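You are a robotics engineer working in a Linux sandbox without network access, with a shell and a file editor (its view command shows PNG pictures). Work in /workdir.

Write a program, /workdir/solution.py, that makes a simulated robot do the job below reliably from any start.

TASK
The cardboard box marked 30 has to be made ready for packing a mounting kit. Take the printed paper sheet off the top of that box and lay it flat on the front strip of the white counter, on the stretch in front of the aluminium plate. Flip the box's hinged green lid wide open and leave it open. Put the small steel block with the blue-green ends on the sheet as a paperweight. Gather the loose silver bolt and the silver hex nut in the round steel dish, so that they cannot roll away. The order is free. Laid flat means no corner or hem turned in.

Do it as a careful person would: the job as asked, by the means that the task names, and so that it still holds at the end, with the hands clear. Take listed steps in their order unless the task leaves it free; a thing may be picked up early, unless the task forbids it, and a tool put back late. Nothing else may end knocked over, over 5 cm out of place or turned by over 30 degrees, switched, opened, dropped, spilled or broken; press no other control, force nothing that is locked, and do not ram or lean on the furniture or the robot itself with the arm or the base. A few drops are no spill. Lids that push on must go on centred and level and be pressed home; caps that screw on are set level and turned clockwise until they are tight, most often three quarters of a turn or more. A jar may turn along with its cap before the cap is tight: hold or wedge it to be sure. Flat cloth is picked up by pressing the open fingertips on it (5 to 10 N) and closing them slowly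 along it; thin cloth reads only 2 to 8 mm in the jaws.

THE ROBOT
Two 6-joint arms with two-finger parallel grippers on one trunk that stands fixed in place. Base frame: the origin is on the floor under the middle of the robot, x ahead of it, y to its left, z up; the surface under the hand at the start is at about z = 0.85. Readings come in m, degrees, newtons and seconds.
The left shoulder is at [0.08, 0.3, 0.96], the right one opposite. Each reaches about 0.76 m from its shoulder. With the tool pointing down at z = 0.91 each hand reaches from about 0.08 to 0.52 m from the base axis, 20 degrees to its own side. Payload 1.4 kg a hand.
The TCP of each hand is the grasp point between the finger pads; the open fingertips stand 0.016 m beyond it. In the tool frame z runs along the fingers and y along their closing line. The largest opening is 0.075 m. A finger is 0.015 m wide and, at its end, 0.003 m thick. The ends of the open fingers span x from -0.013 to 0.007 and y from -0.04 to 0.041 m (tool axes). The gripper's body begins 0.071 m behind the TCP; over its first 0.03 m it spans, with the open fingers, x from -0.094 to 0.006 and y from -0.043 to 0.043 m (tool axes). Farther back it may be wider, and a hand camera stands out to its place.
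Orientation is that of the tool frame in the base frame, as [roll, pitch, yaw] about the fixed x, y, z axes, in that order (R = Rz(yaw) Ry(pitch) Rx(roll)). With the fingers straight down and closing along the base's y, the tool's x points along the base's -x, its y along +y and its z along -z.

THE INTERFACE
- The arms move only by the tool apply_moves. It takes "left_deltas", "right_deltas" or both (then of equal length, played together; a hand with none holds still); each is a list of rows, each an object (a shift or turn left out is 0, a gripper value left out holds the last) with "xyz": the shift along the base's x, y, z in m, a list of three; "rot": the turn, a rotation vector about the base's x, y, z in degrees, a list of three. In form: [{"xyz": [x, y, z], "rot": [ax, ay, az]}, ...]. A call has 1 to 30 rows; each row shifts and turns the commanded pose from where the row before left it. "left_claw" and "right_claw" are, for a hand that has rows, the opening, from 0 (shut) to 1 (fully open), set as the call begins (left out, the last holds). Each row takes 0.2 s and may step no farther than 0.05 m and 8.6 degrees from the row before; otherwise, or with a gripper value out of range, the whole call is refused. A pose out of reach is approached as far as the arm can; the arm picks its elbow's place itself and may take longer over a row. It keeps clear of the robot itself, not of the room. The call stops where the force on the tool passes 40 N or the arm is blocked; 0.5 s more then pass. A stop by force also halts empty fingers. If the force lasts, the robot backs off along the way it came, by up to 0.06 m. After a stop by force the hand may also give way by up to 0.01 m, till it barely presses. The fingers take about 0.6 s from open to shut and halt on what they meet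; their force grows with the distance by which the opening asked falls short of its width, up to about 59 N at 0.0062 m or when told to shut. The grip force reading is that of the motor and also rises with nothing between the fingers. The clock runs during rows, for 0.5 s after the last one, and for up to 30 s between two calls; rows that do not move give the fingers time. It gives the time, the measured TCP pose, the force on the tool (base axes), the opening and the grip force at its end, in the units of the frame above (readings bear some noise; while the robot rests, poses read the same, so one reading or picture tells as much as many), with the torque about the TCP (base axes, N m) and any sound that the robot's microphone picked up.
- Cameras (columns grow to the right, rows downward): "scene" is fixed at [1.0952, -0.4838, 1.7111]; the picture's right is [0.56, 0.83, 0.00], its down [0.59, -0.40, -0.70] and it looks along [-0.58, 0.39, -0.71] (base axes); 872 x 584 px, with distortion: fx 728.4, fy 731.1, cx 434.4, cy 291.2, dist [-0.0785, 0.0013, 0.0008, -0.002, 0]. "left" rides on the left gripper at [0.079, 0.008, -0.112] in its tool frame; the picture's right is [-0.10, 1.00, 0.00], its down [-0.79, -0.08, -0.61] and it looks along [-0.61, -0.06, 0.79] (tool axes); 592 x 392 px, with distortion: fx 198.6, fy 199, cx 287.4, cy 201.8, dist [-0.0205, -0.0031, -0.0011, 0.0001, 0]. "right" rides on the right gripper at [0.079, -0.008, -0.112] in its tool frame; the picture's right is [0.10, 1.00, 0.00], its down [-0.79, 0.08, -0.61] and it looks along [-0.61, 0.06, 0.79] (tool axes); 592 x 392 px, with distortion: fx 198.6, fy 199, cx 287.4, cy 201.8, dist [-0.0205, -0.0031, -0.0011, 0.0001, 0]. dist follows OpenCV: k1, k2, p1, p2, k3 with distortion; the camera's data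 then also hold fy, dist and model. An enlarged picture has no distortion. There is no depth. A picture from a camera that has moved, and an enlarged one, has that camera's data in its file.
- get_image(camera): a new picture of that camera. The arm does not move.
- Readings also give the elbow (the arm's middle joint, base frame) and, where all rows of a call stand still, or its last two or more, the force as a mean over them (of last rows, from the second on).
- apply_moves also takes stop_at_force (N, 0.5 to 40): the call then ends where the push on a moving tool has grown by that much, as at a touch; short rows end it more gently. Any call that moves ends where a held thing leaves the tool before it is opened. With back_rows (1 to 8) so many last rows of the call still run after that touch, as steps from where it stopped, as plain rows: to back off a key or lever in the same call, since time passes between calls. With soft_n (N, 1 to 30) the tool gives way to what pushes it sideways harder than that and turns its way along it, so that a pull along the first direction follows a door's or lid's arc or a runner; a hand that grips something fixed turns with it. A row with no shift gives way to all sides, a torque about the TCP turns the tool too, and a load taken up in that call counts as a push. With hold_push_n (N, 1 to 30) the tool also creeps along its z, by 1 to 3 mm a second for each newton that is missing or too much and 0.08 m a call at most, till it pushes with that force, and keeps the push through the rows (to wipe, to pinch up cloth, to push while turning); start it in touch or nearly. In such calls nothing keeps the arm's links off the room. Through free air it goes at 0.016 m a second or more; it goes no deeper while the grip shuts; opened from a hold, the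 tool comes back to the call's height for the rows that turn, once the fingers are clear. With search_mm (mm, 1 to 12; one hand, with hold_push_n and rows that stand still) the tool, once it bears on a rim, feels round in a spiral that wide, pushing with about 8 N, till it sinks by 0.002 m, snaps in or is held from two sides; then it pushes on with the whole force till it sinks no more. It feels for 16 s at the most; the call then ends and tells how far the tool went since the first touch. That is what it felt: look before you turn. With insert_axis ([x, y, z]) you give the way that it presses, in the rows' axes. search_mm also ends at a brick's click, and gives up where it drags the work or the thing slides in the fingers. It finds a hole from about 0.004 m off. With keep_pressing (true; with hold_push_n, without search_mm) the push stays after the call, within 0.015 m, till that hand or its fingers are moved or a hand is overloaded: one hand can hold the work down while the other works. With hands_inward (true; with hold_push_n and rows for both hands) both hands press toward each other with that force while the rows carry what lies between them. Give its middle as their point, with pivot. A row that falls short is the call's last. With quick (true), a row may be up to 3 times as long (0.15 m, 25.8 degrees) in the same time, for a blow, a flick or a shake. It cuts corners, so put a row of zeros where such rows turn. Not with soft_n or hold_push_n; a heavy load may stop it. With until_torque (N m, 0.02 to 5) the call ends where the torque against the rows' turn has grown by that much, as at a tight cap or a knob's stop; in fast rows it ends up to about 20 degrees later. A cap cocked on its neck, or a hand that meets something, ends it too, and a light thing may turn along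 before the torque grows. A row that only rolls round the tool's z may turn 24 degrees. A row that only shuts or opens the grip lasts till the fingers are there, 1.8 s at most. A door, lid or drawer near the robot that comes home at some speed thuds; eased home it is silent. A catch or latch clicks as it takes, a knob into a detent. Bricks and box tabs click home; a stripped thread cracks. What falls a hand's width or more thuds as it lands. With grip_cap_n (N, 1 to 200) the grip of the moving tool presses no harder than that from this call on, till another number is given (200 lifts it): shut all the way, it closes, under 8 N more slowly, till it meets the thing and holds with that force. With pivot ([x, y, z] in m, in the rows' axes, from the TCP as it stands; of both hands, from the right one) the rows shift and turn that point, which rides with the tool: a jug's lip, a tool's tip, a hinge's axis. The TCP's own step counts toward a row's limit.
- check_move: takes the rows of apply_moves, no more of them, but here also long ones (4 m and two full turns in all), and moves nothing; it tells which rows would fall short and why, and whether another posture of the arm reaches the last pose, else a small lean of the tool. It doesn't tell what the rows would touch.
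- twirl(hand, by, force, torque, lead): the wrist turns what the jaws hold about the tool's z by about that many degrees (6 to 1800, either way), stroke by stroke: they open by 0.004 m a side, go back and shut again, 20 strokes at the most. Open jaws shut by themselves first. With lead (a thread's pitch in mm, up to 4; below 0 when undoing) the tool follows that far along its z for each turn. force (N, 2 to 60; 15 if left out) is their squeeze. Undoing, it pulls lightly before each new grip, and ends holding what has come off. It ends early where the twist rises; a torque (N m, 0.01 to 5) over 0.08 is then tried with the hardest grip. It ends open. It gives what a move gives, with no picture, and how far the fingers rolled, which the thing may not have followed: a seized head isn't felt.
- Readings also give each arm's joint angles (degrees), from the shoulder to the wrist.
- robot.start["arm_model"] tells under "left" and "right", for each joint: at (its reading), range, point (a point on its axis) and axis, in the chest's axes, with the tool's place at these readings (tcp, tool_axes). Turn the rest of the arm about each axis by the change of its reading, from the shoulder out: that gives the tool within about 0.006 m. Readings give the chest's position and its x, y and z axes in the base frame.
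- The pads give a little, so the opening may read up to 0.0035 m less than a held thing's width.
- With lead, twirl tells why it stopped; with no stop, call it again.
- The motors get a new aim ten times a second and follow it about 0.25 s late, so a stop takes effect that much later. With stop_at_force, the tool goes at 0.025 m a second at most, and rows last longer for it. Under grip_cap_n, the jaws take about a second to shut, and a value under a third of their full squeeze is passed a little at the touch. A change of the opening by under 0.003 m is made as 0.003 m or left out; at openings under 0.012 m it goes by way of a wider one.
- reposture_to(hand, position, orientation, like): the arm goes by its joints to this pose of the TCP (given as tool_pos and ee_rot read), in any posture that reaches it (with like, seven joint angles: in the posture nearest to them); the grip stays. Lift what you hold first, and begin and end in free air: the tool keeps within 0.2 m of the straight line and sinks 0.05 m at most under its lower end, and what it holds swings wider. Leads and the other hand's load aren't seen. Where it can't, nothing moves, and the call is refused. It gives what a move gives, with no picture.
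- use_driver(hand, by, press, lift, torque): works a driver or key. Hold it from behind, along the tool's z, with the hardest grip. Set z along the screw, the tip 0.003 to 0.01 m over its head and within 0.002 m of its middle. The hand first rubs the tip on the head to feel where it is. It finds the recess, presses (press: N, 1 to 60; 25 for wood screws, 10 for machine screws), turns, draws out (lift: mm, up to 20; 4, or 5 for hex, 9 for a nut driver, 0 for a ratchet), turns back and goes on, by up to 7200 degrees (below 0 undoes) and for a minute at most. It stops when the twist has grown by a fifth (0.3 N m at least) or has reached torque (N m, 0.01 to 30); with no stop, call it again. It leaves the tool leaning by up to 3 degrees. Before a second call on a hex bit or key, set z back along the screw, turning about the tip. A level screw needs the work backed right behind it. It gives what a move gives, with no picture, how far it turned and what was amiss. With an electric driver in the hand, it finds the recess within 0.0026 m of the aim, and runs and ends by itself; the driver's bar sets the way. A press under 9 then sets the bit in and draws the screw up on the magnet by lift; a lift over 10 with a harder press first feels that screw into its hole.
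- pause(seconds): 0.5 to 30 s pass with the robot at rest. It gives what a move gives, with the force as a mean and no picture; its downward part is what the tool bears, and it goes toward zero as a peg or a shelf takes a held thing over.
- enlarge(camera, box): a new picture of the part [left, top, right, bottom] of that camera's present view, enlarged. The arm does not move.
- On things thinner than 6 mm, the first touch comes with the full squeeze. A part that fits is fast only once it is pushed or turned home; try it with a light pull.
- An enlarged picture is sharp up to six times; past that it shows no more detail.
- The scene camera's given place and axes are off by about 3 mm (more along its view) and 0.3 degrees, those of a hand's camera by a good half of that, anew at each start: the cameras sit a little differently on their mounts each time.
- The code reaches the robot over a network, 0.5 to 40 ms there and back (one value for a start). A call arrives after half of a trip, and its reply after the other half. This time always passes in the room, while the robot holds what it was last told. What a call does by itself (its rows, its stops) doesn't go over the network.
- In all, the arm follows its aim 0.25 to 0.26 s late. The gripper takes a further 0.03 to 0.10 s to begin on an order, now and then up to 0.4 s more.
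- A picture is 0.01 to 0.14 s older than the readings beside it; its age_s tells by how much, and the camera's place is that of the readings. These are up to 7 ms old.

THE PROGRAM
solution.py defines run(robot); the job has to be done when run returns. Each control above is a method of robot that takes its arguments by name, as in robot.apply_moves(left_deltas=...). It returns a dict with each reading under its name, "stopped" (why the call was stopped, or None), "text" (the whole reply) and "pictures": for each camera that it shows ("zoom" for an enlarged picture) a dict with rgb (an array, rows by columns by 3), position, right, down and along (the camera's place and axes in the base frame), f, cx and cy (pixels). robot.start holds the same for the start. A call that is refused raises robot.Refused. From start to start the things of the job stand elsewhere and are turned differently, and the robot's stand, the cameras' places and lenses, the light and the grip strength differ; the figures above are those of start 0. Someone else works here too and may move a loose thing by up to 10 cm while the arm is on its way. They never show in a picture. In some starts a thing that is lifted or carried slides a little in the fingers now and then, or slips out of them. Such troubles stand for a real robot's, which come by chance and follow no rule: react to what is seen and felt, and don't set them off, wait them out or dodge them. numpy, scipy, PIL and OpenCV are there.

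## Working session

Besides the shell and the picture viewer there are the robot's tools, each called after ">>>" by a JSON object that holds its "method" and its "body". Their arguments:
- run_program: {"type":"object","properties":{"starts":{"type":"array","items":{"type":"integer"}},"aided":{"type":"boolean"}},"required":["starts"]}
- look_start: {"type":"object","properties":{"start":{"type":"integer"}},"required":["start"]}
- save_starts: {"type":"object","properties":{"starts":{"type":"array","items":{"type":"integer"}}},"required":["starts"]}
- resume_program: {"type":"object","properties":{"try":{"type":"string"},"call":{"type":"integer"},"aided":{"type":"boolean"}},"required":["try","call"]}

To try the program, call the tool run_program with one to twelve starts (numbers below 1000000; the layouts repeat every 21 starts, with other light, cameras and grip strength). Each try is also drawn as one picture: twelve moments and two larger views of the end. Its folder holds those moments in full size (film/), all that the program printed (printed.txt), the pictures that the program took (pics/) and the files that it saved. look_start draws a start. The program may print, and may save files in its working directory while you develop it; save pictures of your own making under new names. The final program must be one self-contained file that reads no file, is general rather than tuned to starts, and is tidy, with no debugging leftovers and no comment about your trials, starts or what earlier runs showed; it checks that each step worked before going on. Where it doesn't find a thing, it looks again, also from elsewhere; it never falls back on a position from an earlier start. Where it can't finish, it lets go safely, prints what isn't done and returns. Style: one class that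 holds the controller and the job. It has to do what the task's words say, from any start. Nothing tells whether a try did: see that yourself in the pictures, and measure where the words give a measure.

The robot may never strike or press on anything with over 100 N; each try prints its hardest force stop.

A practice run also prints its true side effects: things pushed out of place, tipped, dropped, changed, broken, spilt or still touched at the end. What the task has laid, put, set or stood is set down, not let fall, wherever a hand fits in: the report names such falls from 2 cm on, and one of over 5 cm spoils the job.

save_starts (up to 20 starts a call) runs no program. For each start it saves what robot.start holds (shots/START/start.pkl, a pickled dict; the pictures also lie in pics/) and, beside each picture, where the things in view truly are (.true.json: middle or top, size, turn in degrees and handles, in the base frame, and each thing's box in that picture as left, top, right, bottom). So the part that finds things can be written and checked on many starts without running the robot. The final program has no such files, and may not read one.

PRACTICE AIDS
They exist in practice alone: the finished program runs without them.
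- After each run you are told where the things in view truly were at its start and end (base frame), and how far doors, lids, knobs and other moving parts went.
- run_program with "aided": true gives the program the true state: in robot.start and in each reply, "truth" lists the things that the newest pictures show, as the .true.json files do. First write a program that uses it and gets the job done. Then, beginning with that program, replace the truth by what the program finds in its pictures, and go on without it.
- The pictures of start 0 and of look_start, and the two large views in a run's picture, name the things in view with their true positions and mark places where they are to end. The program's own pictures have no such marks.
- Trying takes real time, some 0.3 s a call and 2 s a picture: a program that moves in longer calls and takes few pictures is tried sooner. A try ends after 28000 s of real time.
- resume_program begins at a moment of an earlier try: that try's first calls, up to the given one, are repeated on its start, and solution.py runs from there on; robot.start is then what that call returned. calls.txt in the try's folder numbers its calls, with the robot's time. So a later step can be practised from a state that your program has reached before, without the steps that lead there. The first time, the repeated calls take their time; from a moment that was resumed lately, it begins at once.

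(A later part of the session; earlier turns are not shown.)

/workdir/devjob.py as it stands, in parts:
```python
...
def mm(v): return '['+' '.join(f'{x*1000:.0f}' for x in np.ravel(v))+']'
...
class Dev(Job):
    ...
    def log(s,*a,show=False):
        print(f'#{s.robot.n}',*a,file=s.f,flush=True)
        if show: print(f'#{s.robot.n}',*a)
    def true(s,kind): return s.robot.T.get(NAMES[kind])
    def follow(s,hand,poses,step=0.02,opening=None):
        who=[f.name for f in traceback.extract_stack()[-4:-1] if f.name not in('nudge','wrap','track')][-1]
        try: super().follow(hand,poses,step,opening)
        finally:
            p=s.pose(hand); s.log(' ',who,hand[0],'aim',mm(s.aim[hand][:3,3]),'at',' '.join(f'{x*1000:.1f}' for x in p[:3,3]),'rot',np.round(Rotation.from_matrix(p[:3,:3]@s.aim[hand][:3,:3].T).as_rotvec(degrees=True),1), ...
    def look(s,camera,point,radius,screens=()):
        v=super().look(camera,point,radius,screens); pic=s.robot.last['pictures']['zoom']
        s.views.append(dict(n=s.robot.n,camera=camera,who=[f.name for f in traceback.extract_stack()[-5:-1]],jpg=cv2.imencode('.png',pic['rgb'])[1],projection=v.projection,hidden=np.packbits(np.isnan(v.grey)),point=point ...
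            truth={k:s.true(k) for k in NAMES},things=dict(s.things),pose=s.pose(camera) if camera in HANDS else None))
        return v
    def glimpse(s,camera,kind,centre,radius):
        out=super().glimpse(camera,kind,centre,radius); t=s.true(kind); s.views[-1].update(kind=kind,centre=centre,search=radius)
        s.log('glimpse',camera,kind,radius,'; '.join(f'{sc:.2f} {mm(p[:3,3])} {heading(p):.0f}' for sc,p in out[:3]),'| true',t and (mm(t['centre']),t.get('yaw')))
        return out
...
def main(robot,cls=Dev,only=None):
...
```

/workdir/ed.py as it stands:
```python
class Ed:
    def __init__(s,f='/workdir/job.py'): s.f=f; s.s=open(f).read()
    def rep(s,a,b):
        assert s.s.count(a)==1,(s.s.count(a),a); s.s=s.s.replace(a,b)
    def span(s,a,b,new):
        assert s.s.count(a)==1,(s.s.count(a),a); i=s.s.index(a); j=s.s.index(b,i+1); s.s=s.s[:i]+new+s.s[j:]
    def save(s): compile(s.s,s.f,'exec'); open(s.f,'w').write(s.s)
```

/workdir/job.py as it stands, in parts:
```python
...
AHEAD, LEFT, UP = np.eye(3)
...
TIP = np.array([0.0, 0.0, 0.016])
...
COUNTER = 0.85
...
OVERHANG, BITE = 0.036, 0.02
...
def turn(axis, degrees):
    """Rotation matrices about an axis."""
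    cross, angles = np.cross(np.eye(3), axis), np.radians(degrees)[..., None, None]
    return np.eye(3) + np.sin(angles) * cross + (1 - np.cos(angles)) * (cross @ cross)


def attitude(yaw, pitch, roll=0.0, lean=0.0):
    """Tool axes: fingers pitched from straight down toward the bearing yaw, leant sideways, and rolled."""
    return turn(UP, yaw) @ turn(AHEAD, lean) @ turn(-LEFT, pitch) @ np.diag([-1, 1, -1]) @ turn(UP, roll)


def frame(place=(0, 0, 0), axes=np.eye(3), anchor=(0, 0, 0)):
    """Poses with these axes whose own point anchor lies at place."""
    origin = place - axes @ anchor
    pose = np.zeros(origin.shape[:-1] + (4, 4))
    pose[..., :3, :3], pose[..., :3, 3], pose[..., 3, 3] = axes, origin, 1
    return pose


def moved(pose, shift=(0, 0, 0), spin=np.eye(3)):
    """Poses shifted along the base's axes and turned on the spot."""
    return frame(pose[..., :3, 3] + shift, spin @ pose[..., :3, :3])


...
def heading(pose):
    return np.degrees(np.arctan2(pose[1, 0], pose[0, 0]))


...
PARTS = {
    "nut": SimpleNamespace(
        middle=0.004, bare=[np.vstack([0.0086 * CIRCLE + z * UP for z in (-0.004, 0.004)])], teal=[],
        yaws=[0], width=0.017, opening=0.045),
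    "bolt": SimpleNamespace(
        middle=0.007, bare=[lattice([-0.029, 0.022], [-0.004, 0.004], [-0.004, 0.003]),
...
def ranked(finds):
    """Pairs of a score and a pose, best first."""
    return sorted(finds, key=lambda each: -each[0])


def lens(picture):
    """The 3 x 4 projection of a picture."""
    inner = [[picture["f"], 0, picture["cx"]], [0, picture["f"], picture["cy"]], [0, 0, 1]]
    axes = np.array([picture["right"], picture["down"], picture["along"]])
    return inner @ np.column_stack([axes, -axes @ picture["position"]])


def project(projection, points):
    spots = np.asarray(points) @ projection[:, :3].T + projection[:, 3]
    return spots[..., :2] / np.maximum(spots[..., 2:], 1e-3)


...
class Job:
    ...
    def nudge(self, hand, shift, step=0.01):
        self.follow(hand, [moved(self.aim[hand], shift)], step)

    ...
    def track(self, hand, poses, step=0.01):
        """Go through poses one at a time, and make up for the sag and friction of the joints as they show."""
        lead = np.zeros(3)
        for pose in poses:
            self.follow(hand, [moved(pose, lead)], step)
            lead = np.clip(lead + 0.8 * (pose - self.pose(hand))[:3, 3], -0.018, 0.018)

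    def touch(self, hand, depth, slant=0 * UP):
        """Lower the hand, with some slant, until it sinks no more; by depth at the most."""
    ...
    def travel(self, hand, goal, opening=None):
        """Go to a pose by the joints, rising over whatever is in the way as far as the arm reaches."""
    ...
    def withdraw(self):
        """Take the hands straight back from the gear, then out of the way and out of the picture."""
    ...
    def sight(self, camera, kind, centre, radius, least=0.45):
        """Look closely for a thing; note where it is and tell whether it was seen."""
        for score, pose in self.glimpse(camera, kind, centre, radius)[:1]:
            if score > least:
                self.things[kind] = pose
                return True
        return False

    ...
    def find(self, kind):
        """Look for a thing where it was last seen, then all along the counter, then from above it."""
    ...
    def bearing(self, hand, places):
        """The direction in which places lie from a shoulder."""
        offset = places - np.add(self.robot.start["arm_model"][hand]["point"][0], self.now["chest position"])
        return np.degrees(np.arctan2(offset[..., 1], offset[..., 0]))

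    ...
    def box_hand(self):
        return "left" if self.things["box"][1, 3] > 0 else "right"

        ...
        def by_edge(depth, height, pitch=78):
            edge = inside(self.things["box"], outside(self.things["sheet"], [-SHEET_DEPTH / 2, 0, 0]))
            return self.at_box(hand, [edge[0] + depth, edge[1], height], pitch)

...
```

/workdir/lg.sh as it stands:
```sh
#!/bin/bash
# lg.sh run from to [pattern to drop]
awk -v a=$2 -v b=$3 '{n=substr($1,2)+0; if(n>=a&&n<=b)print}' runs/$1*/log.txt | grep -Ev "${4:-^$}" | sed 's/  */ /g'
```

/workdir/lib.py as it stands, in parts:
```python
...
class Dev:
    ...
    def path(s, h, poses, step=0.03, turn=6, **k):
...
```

View /workdir/runs/031_start10/film.png

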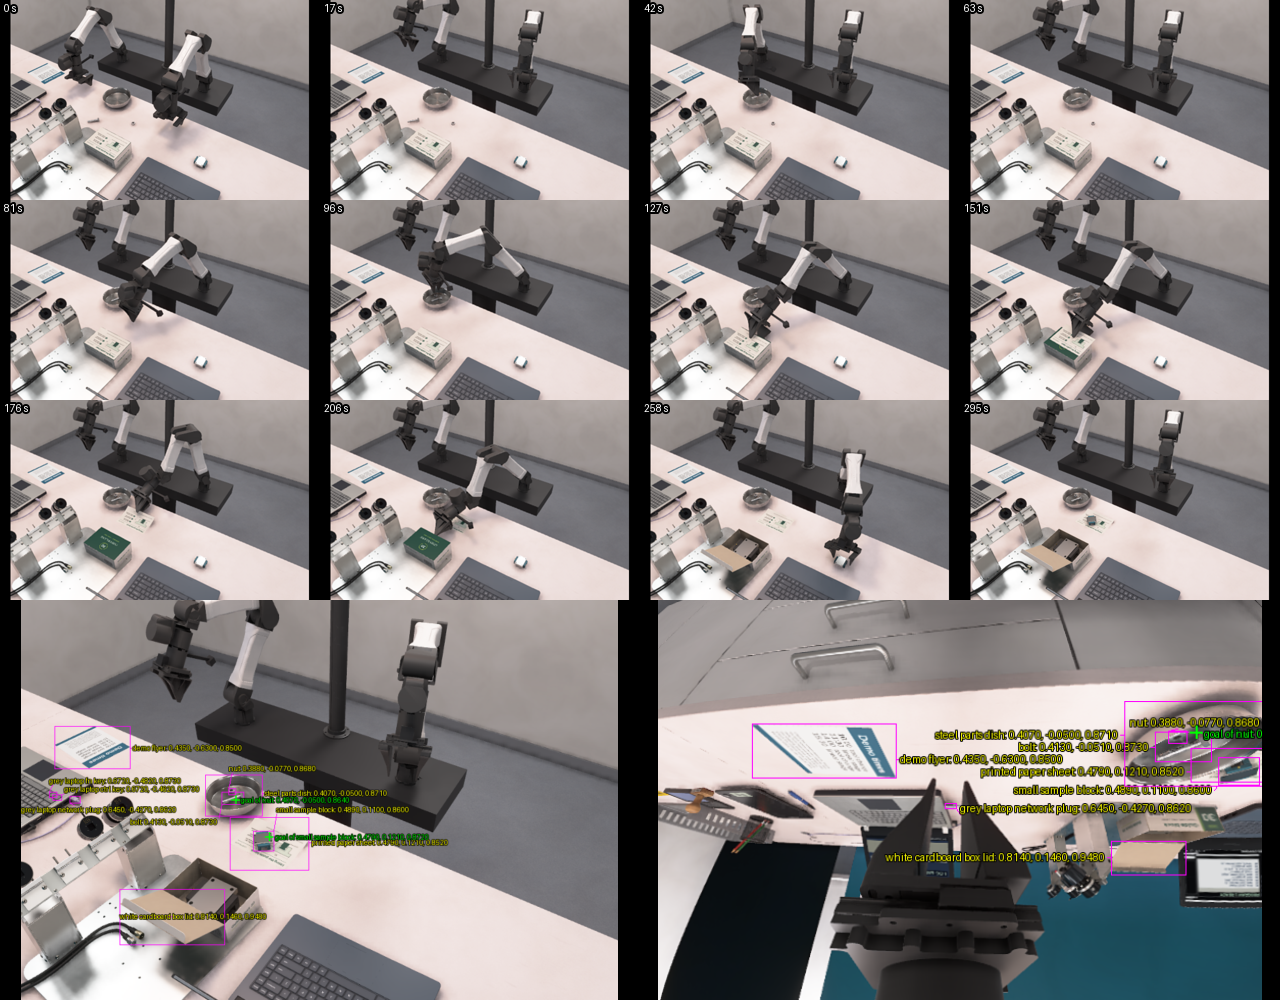

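```bash
cd /workdir; ./lg.sh 031_start8 200 280 'touch|withdraw' | cut -c1-140; ./lg.sh 031_start12 60 100 'touch|withdraw' | cut -c1-140
```

```text
#200 lid 165 true (165.0, '[760 -103 918]')
#203 travel r aim [270 -360 1030] at 270.9 -359.9 1033.3 rot [-0.2 -0.9 0.3] op 0.0 F [2 1 2]
#203 STEP open_lid True t=265 real=589
#204 glimpse scene sheet 0.11 0.89 [484 -128 851] 1; 0.47 [522 -129 918] 2 | true ('[478 -135 851]', None)
#205 glimpse scene block 0.03 0.79 [524 138 850] 64; 0.21 [495 108 850] 52 | true ('[520 132 859]', -116.0)
#205 grasp block left [517 141 865] tilt 40 lean 0 yaw 154 cost 58
#206 travel l aim [517 141 935] at 514.4 146.7 935.6 rot [-0.4 0.3 0.8] op 75.1 F [-4 1 -1]
#207 straddle l aim [517 141 904] at 518.1 143.2 910.3 rot [-0.5 -0.5 0.7] op 75.1 F [1 0 3]
#208 glimpse left block 0.04 0.69 [524 123 850] 64 | true ('[520 132 859]', -116.0)
#209 straddle l aim [517 126 904] at 515.2 129.2 905.2 rot [-0.1 -0.1 0.1] op 75.1 F [-5 3 -1]
#210 glimpse left block 0.04 0.65 [525 125 850] 64 | true ('[520 132 859]', -116.0)
#211 straddle l aim [518 128 873] at 519.3 128.9 880.0 rot [-0.3 -0.7 0.2] op 75.1 F [0 0 2]
#216 glimpse left block 0.03 0.70 [554 128 850] 160; 0.61 [510 134 850] 60 | true ('[520 132 859]', -116.0)
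#217 straddle l aim [520 128 912] at 517.9 129.8 901.9 rot [0.1 0.7 0.1] op 75.1 F [ 0 0 -2]
#218 straddle l aim [545 131 873] at 544.7 130.5 880.4 rot [-0.3 -0.8 -0.3] op 75.1 F [0 1 2]
#225 glimpse left block 0.03 0.60 [552 135 850] 172 | true ('[520 132 859]', -116.0)
#226 pick l aim [545 131 850] at 546.3 127.7 865.0 rot [-1.3 -1.2 -0.7] op 56.8 F [-2 0 7]
#227 pick l aim [546 128 870] at 546.2 127.4 865.7 rot [-0.1 0.1 -0. ] op 56.8 F [-3 0 0]
#228 pick l aim [546 128 873] at 546.0 127.7 867.1 rot [-0. 0.1 0. ] op 56.8 F [ 8 -2 -1]
#229 pick l aim [547 128 877] at 544.6 128.2 867.9 rot [-0. 0.4 -0. ] op 56.8 F [-1 0 -2]
#230 grip l aim [547 128 877] at 544.2 128.7 868.4 rot [0. 0.7 0. ] op 34.8 F [ 2 -1 0]
#231 pick l aim [547 128 917] at 540.4 129.8 898.9 rot [0.5 2. 0. ] op 34.8 F [-3 1 -4]
#232 travel l aim [478 -122 901] at 475.4 -118.1 897.6 rot [-0.1 0.4 0.5] op 34.8 F [-4 5 -2]
#233 set_down l aim [478 -122 891] at 475.8 -119.5 893.6 rot [-0.2 0.2 0.4] op 34.8 F [0 1 1]
#234 set_down l aim [480 -124 886] at 476.8 -119.1 884.7 rot [0.2 0.6 0.5] op 34.8 F [-2 2 0]
#235 set_down l aim [482 -126 886] at 477.4 -120.8 881.3 rot [0.3 0.7 0.4] op 34.8 F [-5 6 -2]
#242 grip l aim [482 -126 862] at 483.2 -126.8 871.7 rot [-1.1 -0.9 0.6] op 46.7 F [ 1 -1 2]
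#243 set_down l aim [482 -126 912] at 480.6 -122.9 900.0 rot [0.4 0.7 0.5] op 46.7 F [-2 2 -4]
#246 travel l aim [270 360 1030] at 273.2 361.7 1031.1 rot [ 0.4 -0.6 -0.1] op 46.7 F [ 3 -1 1]
#247 glimpse scene sheet 0.11 0.65 [483 -128 851] -1; 0.39 [521 -127 918] -0 | true ('[477 -135 851]', None)
#248 glimpse scene block 0.03 0.50 [478 -102 855] 48 | true ('[468 -106 860]', -135.0)
#249 glimpse scene block 0.19 0.47 [473 -101 850] 48; 0.20 [508 -74 850] 40 | true ('[468 -106 860]', -135.0)
#250 glimpse scene block 0.19 | true ('[468 -106 860]', -135.0)
#251 glimpse scene block 0.19 | true ('[468 -106 860]', -135.0)
#252 glimpse scene block 0.015 0.52 [474 -101 850] 48 | true ('[468 -106 860]', -135.0)
#253 glimpse scene block 0.19 0.31 [377 -767 850] 164 | true ('[468 -106 860]', -135.0)
#254 glimpse scene block 0.19 | true ('[468 -106 860]', -135.0)
#255 glimpse scene block 0.015 0.37 [376 -773 850] 176 | true ('[468 -106 860]', -135.0)
#256 travel r aim [500 -198 980] at 493.2 -197.0 979.7 rot [ 0.7 0.8 -0.4] op 0.0 F [-3 -2 -1]
#257 glimpse right block 0.13 0.53 [464 -105 850] 48 | true ('[468 -106 860]', -135.0)
#258 glimpse right block 0.015 0.70 [467 -108 850] 44 | true ('[468 -106 860]', -135.0)
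#261 travel r aim [270 -360 1030] at 269.8 -359.2 1029.0 rot [ 0.5 -0.2 -0.5] op 0.0 F [2 0 3]
#261 STEP weight_sheet True t=333 real=723
#262 glimpse scene dish 0.11 0.58 [428 -453 892] 0 | true ('[420 -460 871]', 45.0)
#262 STEP bolt True t=333 real=725
#263 glimpse scene dish 0.11 0.58 [428 -453 892] 0 | true ('[420 -460 871]', 45.0)
#263 STEP nut True t=333 real=727
#264 glimpse scene sheet 0.11 0.66 [483 -128 851] -1; 0.39 [522 -127 918] -0 | true ('[477 -135 851]', None)
#264 STEP lay_sheet True t=333 real=730
#264 STEP open_lid True t=333 real=730
#265 glimpse scene sheet 0.11 0.66 [483 -128 851] -1; 0.39 [522 -127 918] -0 | true ('[477 -135 851]', None)
#266 glimpse scene block 0.03 0.53 [474 -100 850] 48 | true ('[468 -106 860]', -135.0)
#267 glimpse scene block 0.19 0.47 [473 -101 850] 48; 0.20 [508 -74 850] 40 | true ('[468 -106 860]', -135.0)
#268 glimpse scene block 0.19 | true ('[468 -106 860]', -135.0)
#269 glimpse scene block 0.19 | true ('[468 -106 860]', -135.0)
#270 glimpse scene block 0.015 0.52 [474 -101 850] 48 | true ('[468 -106 860]', -135.0)
#271 glimpse scene block 0.19 0.31 [377 -767 850] 164 | true ('[468 -106 860]', -135.0)
#272 glimpse scene block 0.19 | true ('[468 -106 860]', -135.0)
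#273 glimpse scene block 0.015 0.37 [376 -773 850] 176 | true ('[468 -106 860]', -135.0)
#274 travel r aim [500 -198 980] at 494.0 -198.4 980.4 rot [-0.1 1. 0.1] op 0.0 F [-8 -3 -4]
#275 glimpse right block 0.13 0.53 [466 -105 850] 44 | true ('[468 -106 860]', -135.0)
#276 glimpse right block 0.015 0.71 [467 -108 850] 44 | true ('[468 -106 860]', -135.0)
#279 travel r aim [270 -360 1030] at 270.1 -358.3 1031.4 rot [-0.2 -0. -0.1] op 0.0 F [1 1 1]
#279 STEP weight_sheet True t=352 real=776
#279 The job is done.
#60 glimpse scene nut 0.19 0.85 [503 66 850] 0; 0.29 [681 267 850] 0; 0.28 [635 1 850] 0 | true ('[507 60 854]', -102.0)
#61 glimpse scene nut 0.19 0.87 [504 65 850] 0; 0.49 [695 -192 850] 0; 0.48 [707 -117 850] 0 | true ('[507 60 854]', -102.0)
#62 glimpse scene nut 0.19 0.51 [701 605 850] 0; 0.36 [707 643 850] 0; 0.32 [707 368 850] 0 | true ('[507 60 854]', -102.0)
#63 glimpse scene nut 0.015 0.97 [503 66 850] 0 | true ('[507 60 854]', -102.0)
#64 glimpse scene nut 0.015 0.95 [504 66 850] 0 | true ('[507 60 854]', -102.0)
#64 grasp nut right [500 60 866] tilt 35 lean 0 yaw -120 cost 64
#65 travel r aim [500 60 936] at 494.7 55.4 939.0 rot [-0.6 0.4 -1.1] op 45.2 F [-12 -8 -5]
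#66 straddle r aim [500 60 894] at 496.9 57.3 901.9 rot [-0.1 -0.2 -1.2] op 45.2 F [1 1 2]
#67 glimpse right nut 0.04 0.96 [500 44 850] 0 | true ('[507 60 854]', -102.0)
#68 straddle r aim [497 38 874] at 492.6 37.4 870.7 rot [-1.1 0.7 -1. ] op 45.2 F [3 2 2]
#75 glimpse right nut 0.03 0.71 [506 47 850] 0 | true ('[507 60 854]', -102.0)
#76 straddle r aim [494 38 902] at 488.5 35.0 890.7 rot [-0.9 1. -0.3] op 45.2 F [-5 -4 -4]
#77 straddle r aim [506 40 874] at 501.8 39.7 880.3 rot [-0.3 -0. -0.9] op 45.2 F [0 0 2]
#83 glimpse right nut 0.03 0.94 [506 48 850] 0 | true ('[507 60 854]', -102.0)
#84 pick r aim [506 40 851] at 498.9 41.8 865.2 rot [ 0.5 0.7 -0.7] op 27.7 F [1 1 5]
#85 grip r aim [506 40 851] at 500.2 44.7 865.2 rot [ 0.9 0. -0.4] op 0.0 F [-1 0 4]
#86 pick r aim [506 40 891] at 497.0 39.8 877.9 rot [-0.7 1.8 -0.5] op 0.0 F [-2 0 -2]
#86 Starting a step afresh: the nut is not between the fingers.
#87 grip r aim [506 40 891] at 497.9 39.1 878.4 rot [-0.7 1.6 -0.6] op 14.8 F [ 1 2 -1]
#90 travel r aim [270 -360 1030] at 269.3 -361.2 1029.7 rot [ 0.2 0.1 -0.3] op 14.8 F [1 0 2]
#91 glimpse scene dish 0.11 0.69 [413 -273 892] 0 | true ('[419 -280 871]', -35.0)
#92 glimpse scene nut 0.03 | true ('[532 90 854]', -136.0)
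#93 glimpse scene nut 0.19 0.93 [528 94 850] 0; 0.32 [684 265 850] 0; 0.32 [635 265 850] 0 | true ('[532 90 854]', -136.0)
#94 glimpse scene nut 0.19 0.56 [708 -117 850] 0; 0.49 [530 90 850] 0; 0.48 [695 -190 850] 0 | true ('[532 90 854]', -136.0)
#95 glimpse scene nut 0.19 0.59 [701 607 850] 0; 0.36 [707 643 850] 0; 0.31 [708 370 850] 0 | true ('[532 90 854]', -136.0)
#96 glimpse scene nut 0.015 0.95 [528 96 850] 0 | true ('[532 90 854]', -136.0)
#96 grasp nut right [525 89 865] tilt 40 lean 0 yaw -120 cost 82
#96 grasp nut left [526 99 867] tilt 20 lean 0 yaw 135 cost 30
#96 grasp nut left [525 100 867] tilt 25 lean 0 yaw 135 cost 28
#97 travel l aim [525 100 937] at 520.9 103.6 938.2 rot [0.1 0. 0.7] op 44.9 F [-6 3 -2]
#98 straddle l aim [525 100 895] at 525.2 101.3 903.0 rot [-0.3 -0.8 0.7] op 44.9 F [2 0 2]
#99 glimpse left nut 0.04 0.77 [529 92 850] 0 | true ('[532 90 854]', -136.0)
#100 straddle l aim [526 96 875] at 528.5 97.8 883.6 rot [-0.4 -0.9 0.5] op 44.9 F [ 0 -1 2]
```

```bash
cd /workdir; for n in 10 14 12; do grep -E 'lay_sheet|grip_sheet|overhang|align' runs/031_start$n/log.txt | sed 's/  */ /g' | sed -n '4,22p' | cut -c1-120; echo; done
```

```text
#138 overhang [30] yaw -1.5 ('[664 153 918]', 1.0) [695 146 886]
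#139 grip_sheet l aim [572 156 925] at 574.4 159.9 927.9 rot [-1.2 -0.1 -0.1] op 68.0 F [0 1 2]
#141 align left 0.55 dz [14] [-0.7 -2.3 0. ] box [710 137] -1.4 | true ('[695 146]', 0.0) -0.0
#142 grip_sheet l aim [591 152 916] at 591.4 154.2 920.5 rot [-0.9 -0.8 -0.2] op 39.8 F [-4 1 2]
#143 grip_sheet l aim [601 150 913] at 600.6 152.5 916.6 rot [-1. -0.8 -0.2] op 39.8 F [-4 1 2]
#144 grip_sheet l aim [615 149 913] at 614.7 151.9 916.8 rot [-1. -0.8 -0.2] op 39.8 F [-5 1 2]
#145 grip_sheet l aim [630 149 912] at 628.9 151.4 916.7 rot [-1. -0.9 -0.1] op 39.8 F [-5 0 2]
#147 lay_sheet l aim [520 154 911] at 524.3 156.6 908.9 rot [-0.6 -0.4 -0. ] op 1.5 F [ 2 -1 -5]
#148 lay_sheet l aim [458 118 895] at 463.0 120.9 891.1 rot [-0.4 -0.5 -0.2] op 1.5 F [ 2 -1 -2]
#149 lay_sheet l aim [446 116 891] at 450.3 119.0 885.4 rot [-0.3 0.3 -0.3] op 1.5 F [ 3 -2 -2]
#150 lay_sheet l aim [438 115 884] at 441.0 118.2 881.7 rot [-0.5 -0. -0.3] op 1.5 F [ 3 -1 1]
#151 lay_sheet l aim [443 114 894] at 441.2 119.6 885.9 rot [-0. 0.4 -0.1] op 22.4 F [-1 0 -3]
#152 lay_sheet l aim [398 114 894] at 403.5 115.8 891.3 rot [-0.8 -0.1 -0.1] op 22.4 F [ 5 -3 -1]
#156 STEP lay_sheet True t=186 real=448
#160 align left 0.81 dz [15] [-0.7 -1.8 0. ] box [706 143] -1.2 | true ('[695 146]', 0.0) -0.0
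#163 align left 0.81 dz [14] [-1.1 -1.7 0. ] box [711 140] -1.5 | true ('[695 146]', 0.0) -0.0
#172 align left 0.76 dz [15] [-0.4 -1.8 0. ] box [716 139] -0.3 | true ('[708 144]', 1.0) 45.4
#181 align left 0.76 dz [13] [-0.3 -1.7 0. ] box [716 140] -0.1 | true ('[708 144]', 1.0) 150.3
#226 STEP lay_sheet True t=289 real=646

#133 overhang [35] yaw -1.5 ('[608 51 918]', 1.0) [646 45 886]
#134 grip_sheet l aim [513 50 925] at 513.8 50.5 928.9 rot [-0.7 -0.4 -0.3] op 67.9 F [0 0 2]
#136 align left 0.61 dz [-5] [0.9 0.4 0. ] box [648 39] 0.0 | true ('[646 45]', 0.0) -0.0
#137 grip_sheet l aim [524 52 916] at 520.0 51.5 918.8 rot [-0.5 -0.4 -0.1] op 40.2 F [-3 1 2]
#138 grip_sheet l aim [537 52 914] at 533.3 52.7 917.1 rot [-0.8 -0.5 -0. ] op 40.2 F [-4 2 1]
#139 grip_sheet l aim [552 52 914] at 548.0 52.7 916.4 rot [-1. -0.4 0.1] op 40.2 F [-3 2 2]
#140 grip_sheet l aim [565 51 914] at 561.7 51.5 917.2 rot [-1. -0.4 -0. ] op 40.2 F [-5 1 4]
#142 lay_sheet l aim [453 52 911] at 453.8 52.2 908.3 rot [-0.6 -0.3 -0.5] op 1.6 F [2 0 0]
#143 lay_sheet l aim [396 10 895] at 396.7 11.5 894.1 rot [-0.4 0.1 -0.2] op 1.6 F [1 2 1]
#144 lay_sheet l aim [388 8 888] at 389.9 7.4 892.6 rot [-0.8 -0.1 -0.3] op 1.6 F [0 0 4]
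#145 lay_sheet l aim [379 10 876] at 380.3 9.6 878.9 rot [-0.5 -0. -0.2] op 1.6 F [0 0 2]
#146 lay_sheet l aim [384 9 886] at 380.8 13.1 877.1 rot [ 0.7 0.6 -0. ] op 22.2 F [-1 1 -1]
#147 lay_sheet l aim [339 9 886] at 340.2 8.3 880.4 rot [-0.4 0.5 -0.4] op 22.2 F [ 3 -4 -1]
#151 STEP lay_sheet True t=176 real=425
#155 align left 0.81 dz [-1] [1. 1.1 0. ] box [650 41] 0.0 | true ('[646 45]', 0.0) -0.0
#158 align left 0.77 dz [-5] [1. 1.2 0. ] box [647 38] -0.5 | true ('[646 45]', 0.0) -0.0
#167 align left 0.72 dz [-0] [ 0.9 2.8 -0. ] box [657 38] 2.1 | true ('[657 44]', 2.0) 43.4
#176 align left 0.72 dz [-2] [1.2 2.6 0. ] box [657 37] 1.8 | true ('[657 44]', 2.0) 165.0
#219 STEP lay_sheet True t=280 real=618

#207 overhang [40] yaw 1.3 ('[655 103 918]', 1.0) [695 96 886]
#208 grip_sheet l aim [561 107 925] at 558.6 107.5 927.3 rot [-0.9 -0.1 0.2] op 67.9 F [-1 1 3]
#210 align left 0.66 dz [6] [ 0.4 -2. 0. ] box [706 91] -0.5 | true ('[695 96]', 0.0) -0.0
#211 grip_sheet l aim [578 105 916] at 572.8 105.9 918.8 rot [-0.9 -0.4 0.7] op 39.8 F [-3 1 1]
#212 grip_sheet l aim [592 105 914] at 586.6 104.8 917.3 rot [-1.1 -0.4 0.7] op 39.8 F [-8 3 3]
#213 grip_sheet l aim [607 105 914] at 601.0 105.7 916.5 rot [-1.2 -0.4 0.8] op 39.8 F [-5 2 2]
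#214 grip_sheet l aim [621 104 913] at 616.7 104.6 917.2 rot [-1.2 -0.4 0.7] op 39.8 F [-3 0 3]
#216 lay_sheet l aim [507 106 911] at 505.9 105.9 907.2 rot [-0.4 -0.5 0.5] op 1.6 F [ 3 -2 -3]
#217 lay_sheet l aim [455 62 895] at 451.3 63.9 890.4 rot [-0.2 -0. 0.5] op 1.6 F [ 0 4 -2]
#218 lay_sheet l aim [449 60 891] at 448.0 60.0 891.1 rot [-0.5 -0.4 0.4] op 1.6 F [ 2 -1 1]
#219 lay_sheet l aim [440 62 880] at 439.2 61.8 882.6 rot [-0.6 -0.5 0.4] op 1.6 F [0 0 2]
#220 lay_sheet l aim [445 61 890] at 438.3 65.6 878.9 rot [0.6 0.6 0.7] op 22.2 F [ 0 -1 -3]
#221 lay_sheet l aim [400 61 890] at 398.9 60.2 885.2 rot [-0.1 -0.1 0.3] op 22.2 F [ 4 -3 -1]
#225 STEP lay_sheet True t=272 real=600
#229 align left 0.80 dz [8] [ 0.7 -1.1 -0. ] box [704 98] 0.2 | true ('[695 96]', 0.0) -0.0
#232 align left 0.78 dz [7] [ 0.8 -0.7 -0. ] box [705 91] -0.9 | true ('[695 96]', 0.0) -0.0
#241 align left 0.73 dz [9] [ 1. -0.4 -0. ] box [714 93] 1.8 | true ('[708 93]', 2.0) 41.0
#250 align left 0.72 dz [6] [ 1.3 0. -0. ] box [713 93] 1.8 | true ('[708 93]', 2.0) 158.4
#293 STEP lay_sheet True t=374 real=791
```

```bash
cd /workdir; PYTHONPATH=. python3 - <<'E'
from ed import Ed
e=Ed()
e.rep('''# The height of a part's middle; its convex pieces, bare and blue-green; the yaws in which it looks different;
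# the width at which it is gripped, and the opening with which the fingers come down round it.''','''# The height of a part's middle; its convex pieces, bare and blue-green; the yaws in which it looks different;
# the score at which a find is sure; the width at which it is gripped, and the opening of the fingers round it.''')
e.rep('yaws=[0], width','yaws=[0], sure=0.56, width')
e.rep('yaws=range(0, 360, 5), width','yaws=range(0, 360, 5), sure=0.54, width')
e.rep('yaws=range(0, 180, 4), width','yaws=range(0, 180, 4), sure=0.46, width')
e.rep('''(0.03, 0.54) if kind in PARTS else (0.11, 0.5)''','''(0.03, PARTS[kind].sure) if kind in PARTS else (0.11, 0.52)''')
e.rep('''        if finds[0][0] < 0.45:
''','''        if finds[0][0] < sure - 0.07:
''')
e.rep('''def apart(pose, other):''','''def wrap(angles, period):
    """Angles brought as near to zero as whole periods allow."""
    return (angles + period / 2) % period - period / 2


def apart(pose, other):''')
e.rep('''            period = 90 if kind == "block" else 180
            twist = (kind != "nut") * ((heading(self.things[kind]) - heading(planned) + period / 2) % period - period / 2)
''','''            twist = (kind != "nut") * wrap(heading(self.things[kind]) - heading(planned), 90 if kind == "block" else 180)
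''')
e.rep('''            self.sight(hand, kind, self.things[kind][:3, 3], 0.03, 0.6)
''','''            known = self.things[kind]
            finds = [(score - 3 * apart(pose, known) - 0.005 * abs(wrap(heading(pose) - heading(known), 180)), pose)
                     for score, pose in self.glimpse(hand, kind, known[:3, 3], 0.03)]
            self.things[kind] = ranked([(0.53, known), *finds])[0][1]
''')
e.rep('''        askew = np.abs((yaw + 90) % 180 - 90) *''','''        askew = np.abs(wrap(yaw, 180)) *''')
e.rep('''np.abs((heading(thing) + yaw - self.bearing(hand, thing[:3, 3]) + 180) % 360 - 180)''','''np.abs(wrap(heading(thing) + yaw - self.bearing(hand, thing[:3, 3]), 360))''')
e.rep('''        skew = (heading(sheet) - heading(self.bench) + 90) % 180 - 90''','''        skew = wrap(heading(sheet) - heading(self.bench), 180)''')
e.rep('''costs += pitch + 1.2 * np.abs(lean)''','''costs += (1.3 if kind == "nut" else 1) * pitch + 1.2 * np.abs(lean)''')
e.rep('''        self.track(hand, [by_edge(depth, -0.004) for depth in (-0.018, -0.008, 0.006, BITE)], 0.008)''','''        # Gripped below the lid's level, the sheet would take a crease.
        self.track(hand, [by_edge(*stage) for stage in ((-0.018, 0), (-0.008, 0), (0.006, 0.002), (BITE, 0.004))], 0.008)''')
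e.rep('''            if missing < 0.008:''','''            if missing < 0.007:''')
e.rep('''return [by_edge(0.01, 0.012), by_edge(-0.05, 0.008)''','''return [by_edge(0.01, 0.014), by_edge(-0.05, 0.008)''')
e.save()
E
cat > exp2.py <<'E'
from devjob import *
class Exp(Dev):
    plan=[]
    def tr(s):
        s.px=project(lens(s.robot.start['pictures']['scene']),s.things['sheet'][:3,3])
        s.robot.enlarge(camera='scene',box=[int(v) for v in (*(s.px-[72,48]),*(s.px+[72,48]))]); t=s.true('sheet'); c=np.array(t['corners'])
        return np.array([*t['centre'][:2],np.radians(0)+np.degrees(np.arctan2(*(c[3]-c[0]+c[2]-c[1])[1::-1]))/1000,c[:,2].max()])
    def run(s):
        s.withdraw(); s.bench=s.find('box'); s.find('sheet')
        hand=s.box_hand()
        for pitch,opening,press,dx,dy in s.plan:
            a=s.tr(); place=np.array([*a[:2],COUNTER])
            start=frame(place,attitude(s.bearing(hand,place),pitch),TIP)
            back = turn(UP, heading(start))[:, 0]
            s.travel(hand, moved(start, 0.045 * UP), opening)
            s.follow(hand, [moved(start, 0.02 * UP)])
            s.touch(hand, 0.05, 0.1 * back)
            s.nudge(hand, max(0,press - (s.pose(hand) - s.aim[hand])[2, 3]) * (0.2 * back - UP), 0.004)
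            b=s.tr(); p0=s.pose(hand)[:3,3]; F=s.now[hand+'_contact_force']
            s.nudge(hand,[dx,dy,0],0.004)
            c=s.tr(); p1=s.pose(hand)[:3,3]
            s.follow(hand, [moved(s.aim[hand], (s.pose(hand) - s.aim[hand])[:3, 3] + 0.005 * UP)], 0.008)
            s.nudge(hand, 0.045 * UP); d=s.tr()
            s.log('DRAG',pitch,opening,press,'F',np.round(F),'hand',mm(p1-p0),'sheet',mm(b-a),mm(c-b),mm(d-c),'top',mm(d[3]),show=True)
E
cat > solution.py <<'E'
import sys; sys.path.insert(0,'/workdir')
import devjob,job,exp2
exp2.Exp.plan=[(0,0.06,0.018,-0.03,0),(0,0.06,0.03,0.03,0),(20,0.06,0.018,-0.03,0),(0,0.0,0.018,0,0.03),(35,0.06,0.018,0,-0.03),(0,0.06,0.012,0,0.03)]
def run(robot): devjob.main(robot,exp2.Exp)
E
```

```text
(no output)
```

>>> {"method": "resume_program", "body": {"try": "031_start14", "call": 150, "aided": true}}

```text
start 14: the program crashed; ended at 255 s after 45 calls; force stops 0; side effects: none; picture: runs/032_start14/film.png
truly, at the start (base frame, m): printed paper sheet middle [0.645, 0.045, 0.918], its own corners [[0.591, 0.128, 0.918], [0.592, -0.037, 0.92], [0.699, -0.037, 0.918], [0.698, 0.128, 0.919]], 100% lying open; counter front strip top [0.405, 0.07, 0.85], turned -90.0 degrees; white cardboard box lid middle [0.641, 0.045, 0.916], turned to -0.0 degrees (shut 0.0, open 165.0); small sample block middle [0.49, 0.172, 0.859], turned 48.0 degrees; bolt middle [0.481, -0.162, 0.859], turned 76.0 degrees; parts dish top [0.467, -0.303, 0.864], turned -165.0 degrees; nut middle [0.449, -0.091, 0.854], turned -60.0 degrees; steel parts dish middle [0.467, -0.303, 0.871], turned -165.0 degrees; dark laptop ctrl key middle [0.668, 0.31, 0.868], slid to -0.0 (shut 0.0, open 0.002); dark laptop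 left key middle [0.669, 0.292, 0.868], slid to -0.0 (shut 0.0, open 0.002); dark laptop alt key middle [0.668, 0.327, 0.868], slid to -0.0 (shut 0.0, open 0.002); dark laptop up key middle [0.67, 0.274, 0.868], slid to -0.0 (shut 0.0, open 0.002); dark laptop down key middle [0.67, 0.256, 0.868], slid to -0.0 (shut 0.0, open 0.002); dark laptop right key middle [0.671, 0.238, 0.868], slid to -0.0 (shut 0.0, open 0.002); dark laptop space key middle [0.665, 0.388, 0.868], slid to -0.0 (shut 0.0, open 0.002); dark laptop slash key middle [0.687, 0.306, 0.868], slid to -0.0 (shut 0.0, open 0.002)
truly, at the end (base frame, m): printed paper sheet middle [0.42, 0.016, 0.85], its own corners [[0.369, 0.099, 0.85], [0.365, -0.065, 0.852], [0.472, -0.068, 0.85], [0.476, 0.097, 0.851]], 100% lying open; counter front strip top [0.405, 0.07, 0.85], turned -90.0 degrees; white cardboard box lid middle [0.641, 0.045, 0.916], turned to -0.0 degrees (shut 0.0, open 165.0); small sample block middle [0.49, 0.172, 0.859], turned 48.0 degrees; bolt middle [0.466, -0.309, 0.873], turned 53.0 degrees; parts dish top [0.467, -0.303, 0.864], turned -165.0 degrees; nut middle [0.446, -0.274, 0.868], turned -96.0 degrees; steel parts dish middle [0.467, -0.303, 0.871], turned -165.0 degrees; grey laptop network plug middle [0.595, -0.527, 0.862], turned 1.0 degrees; demo flyer middle [0.385, -0.73, 0.85], its own corners [[0.3, -0.827, 0.85], [0.448, -0.842, 0.85], [0.47, -0.633, 0.85], [0.322, -0.618, 0.85]], 100% lying open; dark laptop space key middle [0.665, 0.388, 0.868], slid to -0.0 (shut 0.0, open 0.002); dark laptop alt key middle [0.668, 0.327, 0.868], slid to -0.0 (shut 0.0, open 0.002); dark laptop ctrl key middle [0.668, 0.31, 0.868], slid to -0.0 (shut 0.0, open 0.002); dark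 laptop alt key middle [0.663, 0.448, 0.868], slid to -0.0 (shut 0.0, open 0.002); suction tool middle [0.67, -0.192, 1.026], turned 87.0 degrees; grey laptop ctrl key middle [0.622, -0.562, 0.873], slid to -0.0 (shut 0.0, open 0.002)
truly, parts that move: white cardboard box lid turns from 0 (shut) to 165 (open) degrees: -0 at the start, -0 to -0 on the way, -0 at the end; dark laptop ctrl key slides from 0 (shut) to 2 (open) mm: -0 at the start, -0 to -0 on the way, -0 at the end; dark laptop left key slides from 0 (shut) to 2 (open) mm: -0 at the start, -0 to -0 on the way, -0 at the end; dark laptop alt key slides from 0 (shut) to 2 (open) mm: -0 at the start, -0 to -0 on the way, -0 at the end; dark laptop up key slides from 0 (shut) to 2 (open) mm: -0 at the start, -0 to -0 on the way, -0 at the end; dark laptop down key slides from 0 (shut) to 2 (open) mm: -0 at the start, -0 to -0 on the way, -0 at the end; dark laptop right key slides from 0 (shut) to 2 (open) mm: -0 at the start, -0 to -0 on the way, -0 at the end; dark laptop space key slides from 0 (shut) to 2 (open) mm: -0 at the start, -0 to -0 on the way, -0 at the end
Traceback (most recent call last):
  File "solution.py", line 4, in run
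    def run(robot): devjob.main(robot,exp2.Exp)
                    ~~~~~~~~~~~^^^^^^^^^^^^^^^^
  File "/workdir/devjob.py", line 82, in main
    try: d.run()
         ~~~~~^^
  File "/workdir/exp2.py", line 9, in run
    s.withdraw(); s.bench=s.find('box'); s.find('sheet')
                          ~~~~~~^^^^^^^
  File "/workdir/job.py", line 600, in find
    raise RuntimeError(f"the {kind} is nowhere to be seen")
RuntimeError: the box is nowhere to be seen
```

```bash
cd /workdir; ./lg.sh 032 0 30 'touch|withdraw|travel' | cut -c1-140; grep -h "glimpse scene box 0.11" runs/031*/log.txt | cut -c1-120; cat vw.py | head -20; python3 vw.py 2 640 032:8,9
```

```text
#7 glimpse scene box 0.19 0.32 [458 -46 917] 0; 0.28 [673 97 917] -89 | true None
#8 glimpse scene box 0.015 0.31 [458 -46 917] -1; 0.18 [446 -65 917] -2 | true None
#9 glimpse scene box 0.015 0.27 [674 96 917] -89; 0.19 [684 98 917] 91 | true None
#10 glimpse scene box 0.19 0.18 [490 -331 917] -149; 0.15 [461 -120 917] 178 | true None
#11 glimpse scene box 0.19 0.31 [648 376 917] -177; 0.11 [786 463 917] -0 | true None
#12 glimpse scene box 0.015 0.31 [648 375 917] -177; 0.10 [650 389 917] 83 | true None
#13 glimpse scene box 0.19 0.29 [450 -689 917] -96; 0.13 [612 -583 917] 97 | true None
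#14 glimpse scene box 0.015 0.29 [451 -690 917] -96; 0.14 [444 -685 917] -97 | true None
#15 glimpse scene box 0.19 0.31 [589 733 917] -178; 0.25 [716 750 917] -84 | true None
#16 glimpse scene box 0.015 0.32 [591 731 917] -177; 0.10 [599 717 917] -108 | true None
#17 glimpse scene box 0.015 0.22 [716 749 917] -83; 0.18 [712 761 917] 91 | true None
#19 glimpse right box 0.13 0.35 [752 11 917] 91; 0.19 [732 -68 917] 108 | true ('[646 45 886]', -90.0)
#20 glimpse right box 0.015 0.28 [752 14 917] 93; 0.11 [761 16 917] 97 | true ('[646 45 886]', -90.0)
#22 glimpse right box 0.13 0.26 [593 -421 917] 89; 0.23 [754 -161 917] -85 | true ('[646 45 886]', -90.0)
#23 glimpse right box 0.015 0.25 [593 -422 917] 89; 0.12 [587 -431 917] 151 | true ('[646 45 886]', -90.0)
#24 glimpse right box 0.015 0.24 [755 -158 917] -87; 0.15 [750 -153 917] 96 | true ('[646 45 886]', -90.0)
#26 glimpse right box 0.13 0.30 [747 -615 917] -6; 0.17 [527 -541 917] -179 | true ('[646 45 886]', -90.0)
#27 glimpse right box 0.015 0.29 [748 -614 917] 177; 0.15 [741 -610 917] 77 | true ('[646 45 886]', -90.0)
#157 glimpse scene box 0.11 0.81 [695 144 917] 0; 0.14 [737 127 917] 5 | true ('[695 146 886]', -90.0)
#226 glimpse scene box 0.11 0.80 [691 100 917] -0; 0.16 [686 59 917] 175 | true ('[695 96 886]', -90.0)
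#152 glimpse scene box 0.11 0.28 [673 97 917] -89; 0.18 [742 98 917] 90 | true ('[646 45 886]', -90.0)
#175 glimpse scene box 0.11 0.80 [700 -99 917] 0; 0.15 [732 -60 917] -1 | true ('[695 -105 886]', -90.0)
import pickle,glob,cv2,numpy as np,sys
from job import *
def load(run): return pickle.load(open(glob.glob(f'/workdir/runs/{run}*/views.pkl')[0],'rb'))
def rgb(v): return cv2.imdecode(v['jpg'],1)
def view(v):
    im=rgb(v); return develop(im,v['projection'],np.unpackbits(v['hidden'])[:im.shape[0]*im.shape[1]].reshape(im.shape[:2])>0)
def tile(ims,cols,w,out='/workdir/tmp/a.png'):
    ims=[cv2.resize(np.uint8(i if i.ndim==3 else np.dstack([i]*3)),(w,int(w*i.shape[0]/i.shape[1])),interpolation=cv2.INTER_AREA) for i in ims]
    h=max(i.shape[0] for i in ims); rows=(len(ims)+cols-1)//cols; M=np.zeros((rows*h,cols*w,3),np.uint8)
    for k,i in enumerate(ims): M[k//cols*h:k//cols*h+i.shape[0],k%cols*w:k%cols*w+w]=i
    cv2.imwrite(out,M[...,::-1])
def label(im,t): im=im.copy(); s=im.shape[1]/450; cv2.putText(im,str(t),(5,int(25*s)),0,.8*s,(255,0,0),max(1,int(2*s))); return im
if __name__=='__main__':
    ims=[]
    for a in sys.argv[3:]:
        run,ns=a.split(':'); V={v['n']:v for v in load(run)}
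        ims+=[label(rgb(V[int(n)]),f'{run}#{n}') for n in ns.split(',')]
    tile(ims,int(sys.argv[1]),int(sys.argv[2]))
```

```bash
cd /workdir; python3 vw.py 2 600 031_start14:152,7 031_start10:157 031_start8:175
```

```text
(no output)
```

View /workdir/tmp/a.png

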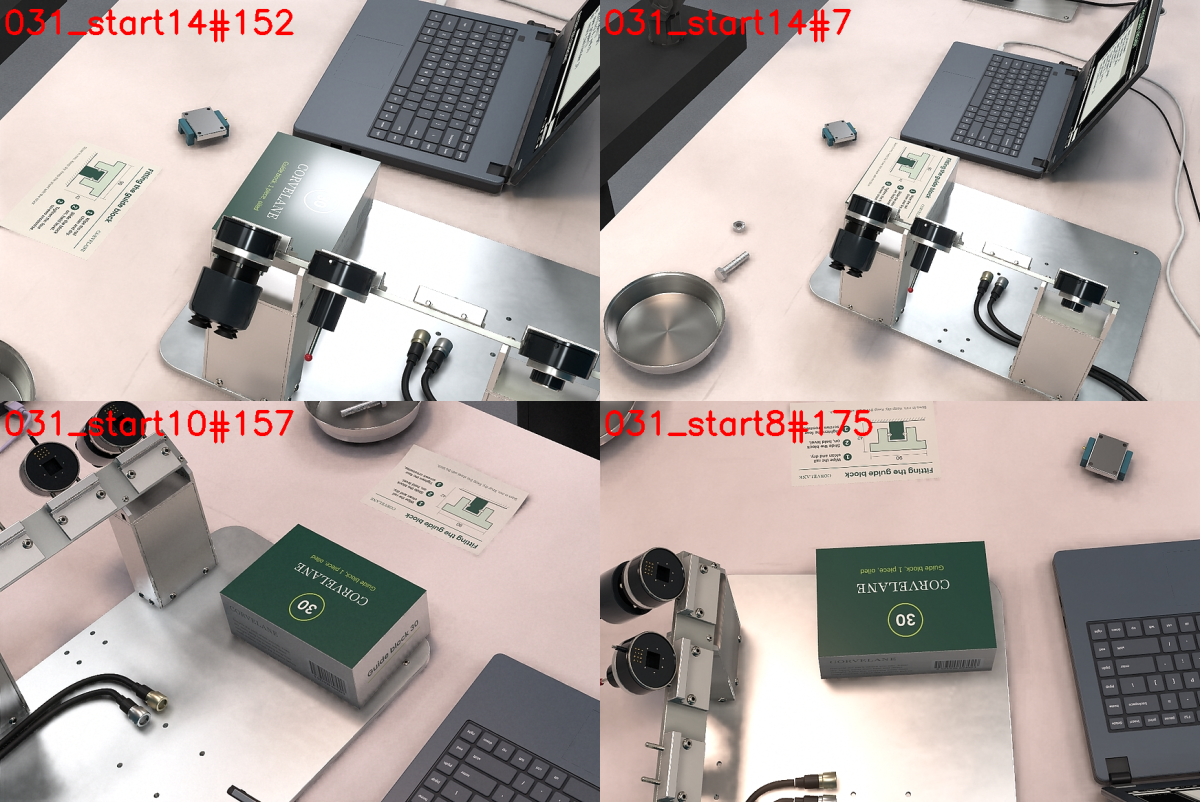

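```bash
cd /workdir; sed -i "s/s.withdraw(); s.bench=s.find('box'); s.find('sheet')/s.withdraw(); s.bench=s.things['box']=frame(np.array([.645,.045,BOX_TOP])); s.find('sheet')/" exp2.py
```

```text
(no output)
```

>>> {"method": "resume_program", "body": {"try": "031_start14", "call": 150, "aided": true}}

```text
start 14: the program crashed; ended at 197 s after 12 calls; force stops 0; side effects: none; picture: runs/033_start14/film.png
truly, at the start (base frame, m): printed paper sheet middle [0.645, 0.045, 0.918], its own corners [[0.591, 0.128, 0.918], [0.592, -0.037, 0.92], [0.699, -0.037, 0.918], [0.698, 0.128, 0.919]], 100% lying open; counter front strip top [0.405, 0.07, 0.85], turned -90.0 degrees; white cardboard box lid middle [0.641, 0.045, 0.916], turned to -0.0 degrees (shut 0.0, open 165.0); small sample block middle [0.49, 0.172, 0.859], turned 48.0 degrees; bolt middle [0.481, -0.162, 0.859], turned 76.0 degrees; parts dish top [0.467, -0.303, 0.864], turned -165.0 degrees; nut middle [0.449, -0.091, 0.854], turned -60.0 degrees; steel parts dish middle [0.467, -0.303, 0.871], turned -165.0 degrees; dark laptop ctrl key middle [0.668, 0.31, 0.868], slid to -0.0 (shut 0.0, open 0.002); dark laptop left key middle [0.669, 0.292, 0.868], slid to -0.0 (shut 0.0, open 0.002); dark laptop alt key middle [0.668, 0.327, 0.868], slid to -0.0 (shut 0.0, open 0.002); dark laptop up key middle [0.67, 0.274, 0.868], slid to -0.0 (shut 0.0, open 0.002); dark laptop down key middle [0.67, 0.256, 0.868], slid to -0.0 (shut 0.0, open 0.002); dark laptop right key middle [0.671, 0.238, 0.868], slid to -0.0 (shut 0.0, open 0.002); dark laptop space key middle [0.665, 0.388, 0.868], slid to -0.0 (shut 0.0, open 0.002); dark laptop slash key middle [0.687, 0.306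, 0.868], slid to -0.0 (shut 0.0, open 0.002)
truly, at the end (base frame, m): printed paper sheet middle [0.42, 0.016, 0.85], its own corners [[0.369, 0.099, 0.85], [0.365, -0.065, 0.852], [0.472, -0.068, 0.85], [0.476, 0.097, 0.851]], 100% lying open; counter front strip top [0.405, 0.07, 0.85], turned -90.0 degrees; white cardboard box lid middle [0.641, 0.045, 0.916], turned to -0.0 degrees (shut 0.0, open 165.0); small sample block middle [0.49, 0.172, 0.859], turned 48.0 degrees; bolt middle [0.466, -0.309, 0.873], turned 53.0 degrees; parts dish top [0.467, -0.303, 0.864], turned -165.0 degrees; nut middle [0.446, -0.274, 0.868], turned -96.0 degrees; white cardboard box middle [0.646, 0.045, 0.886], turned -90.0 degrees; steel parts dish middle [0.467, -0.303, 0.871], turned -165.0 degrees; dark laptop right key middle [0.671, 0.238, 0.868], slid to -0.0 (shut 0.0, open 0.002); dark laptop down key middle [0.67, 0.256, 0.868], slid to -0.0 (shut 0.0, open 0.002); dark laptop end key middle [0.69, 0.239, 0.868], slid to -0.0 (shut 0.0, open 0.002); suction tool middle [0.67, -0.192, 1.026], turned 87.0 degrees; dark laptop up key middle [0.67, 0.274, 0.868], slid to -0.0 (shut 0.0, open 0.002); dark laptop pgdn key middle [0.708, 0.239, 0.868], slid to -0.0 (shut 0.0, open 0.002); dark laptop shift key middle [0.688, 0.272, 0.868], slid to -0.0 (shut 0.0, open 0.002)
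truly, parts that move: white cardboard box lid turns from 0 (shut) to 165 (open) degrees: -0 at the start, -0 to -0 on the way, -0 at the end; dark laptop ctrl key slides from 0 (shut) to 2 (open) mm: -0 at the start, -0 to -0 on the way, -0 at the end; dark laptop left key slides from 0 (shut) to 2 (open) mm: -0 at the start, -0 to -0 on the way, -0 at the end; dark laptop alt key slides from 0 (shut) to 2 (open) mm: -0 at the start, -0 to -0 on the way, -0 at the end; dark laptop up key slides from 0 (shut) to 2 (open) mm: -0 at the start, -0 to -0 on the way, -0 at the end; dark laptop down key slides from 0 (shut) to 2 (open) mm: -0 at the start, -0 to -0 on the way, -0 at the end; dark laptop right key slides from 0 (shut) to 2 (open) mm: -0 at the start, -0 to -0 on the way, -0 at the end; dark laptop space key slides from 0 (shut) to 2 (open) mm: -0 at the start, -0 to -0 on the way, -0 at the end
Traceback (most recent call last):
  File "solution.py", line 4, in run
    def run(robot): devjob.main(robot,exp2.Exp)
                    ~~~~~~~~~~~^^^^^^^^^^^^^^^^
  File "/workdir/devjob.py", line 82, in main
    try: d.run()
         ~~~~~^^
  File "/workdir/exp2.py", line 15, in run
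    s.travel(hand, moved(start, 0.045 * UP), opening)
    ~~~~~~~~^^^^^^^^^^^^^^^^^^^^^^^^^^^^^^^^^^^^^^^^^
  File "/workdir/job.py", line 487, in travel
    self.follow(hand, [*self.forward(hand, self.inverse(hand, path)[0])[0], goal], 0.04, opening)
    ~~~~~~~~~~~^^^^^^^^^^^^^^^^^^^^^^^^^^^^^^^^^^^^^^^^^^^^^^^^^^^^^^^^^^^^^^^^^^^^^^^^^^^^^^^^^^
  File "/workdir/devjob.py", line 36, in follow
    try: super().follow(hand,poses,step,opening)
         ~~~~~~~~~~~~~~^^^^^^^^^^^^^^^^^^^^^^^^^
  File "/workdir/job.py", line 414, in follow
    raise RuntimeError(f"the {hand} hand was stopped ({reply['stopped'] or 'out of reach'})")
RuntimeError: the left hand was stopped (out of reach)
```

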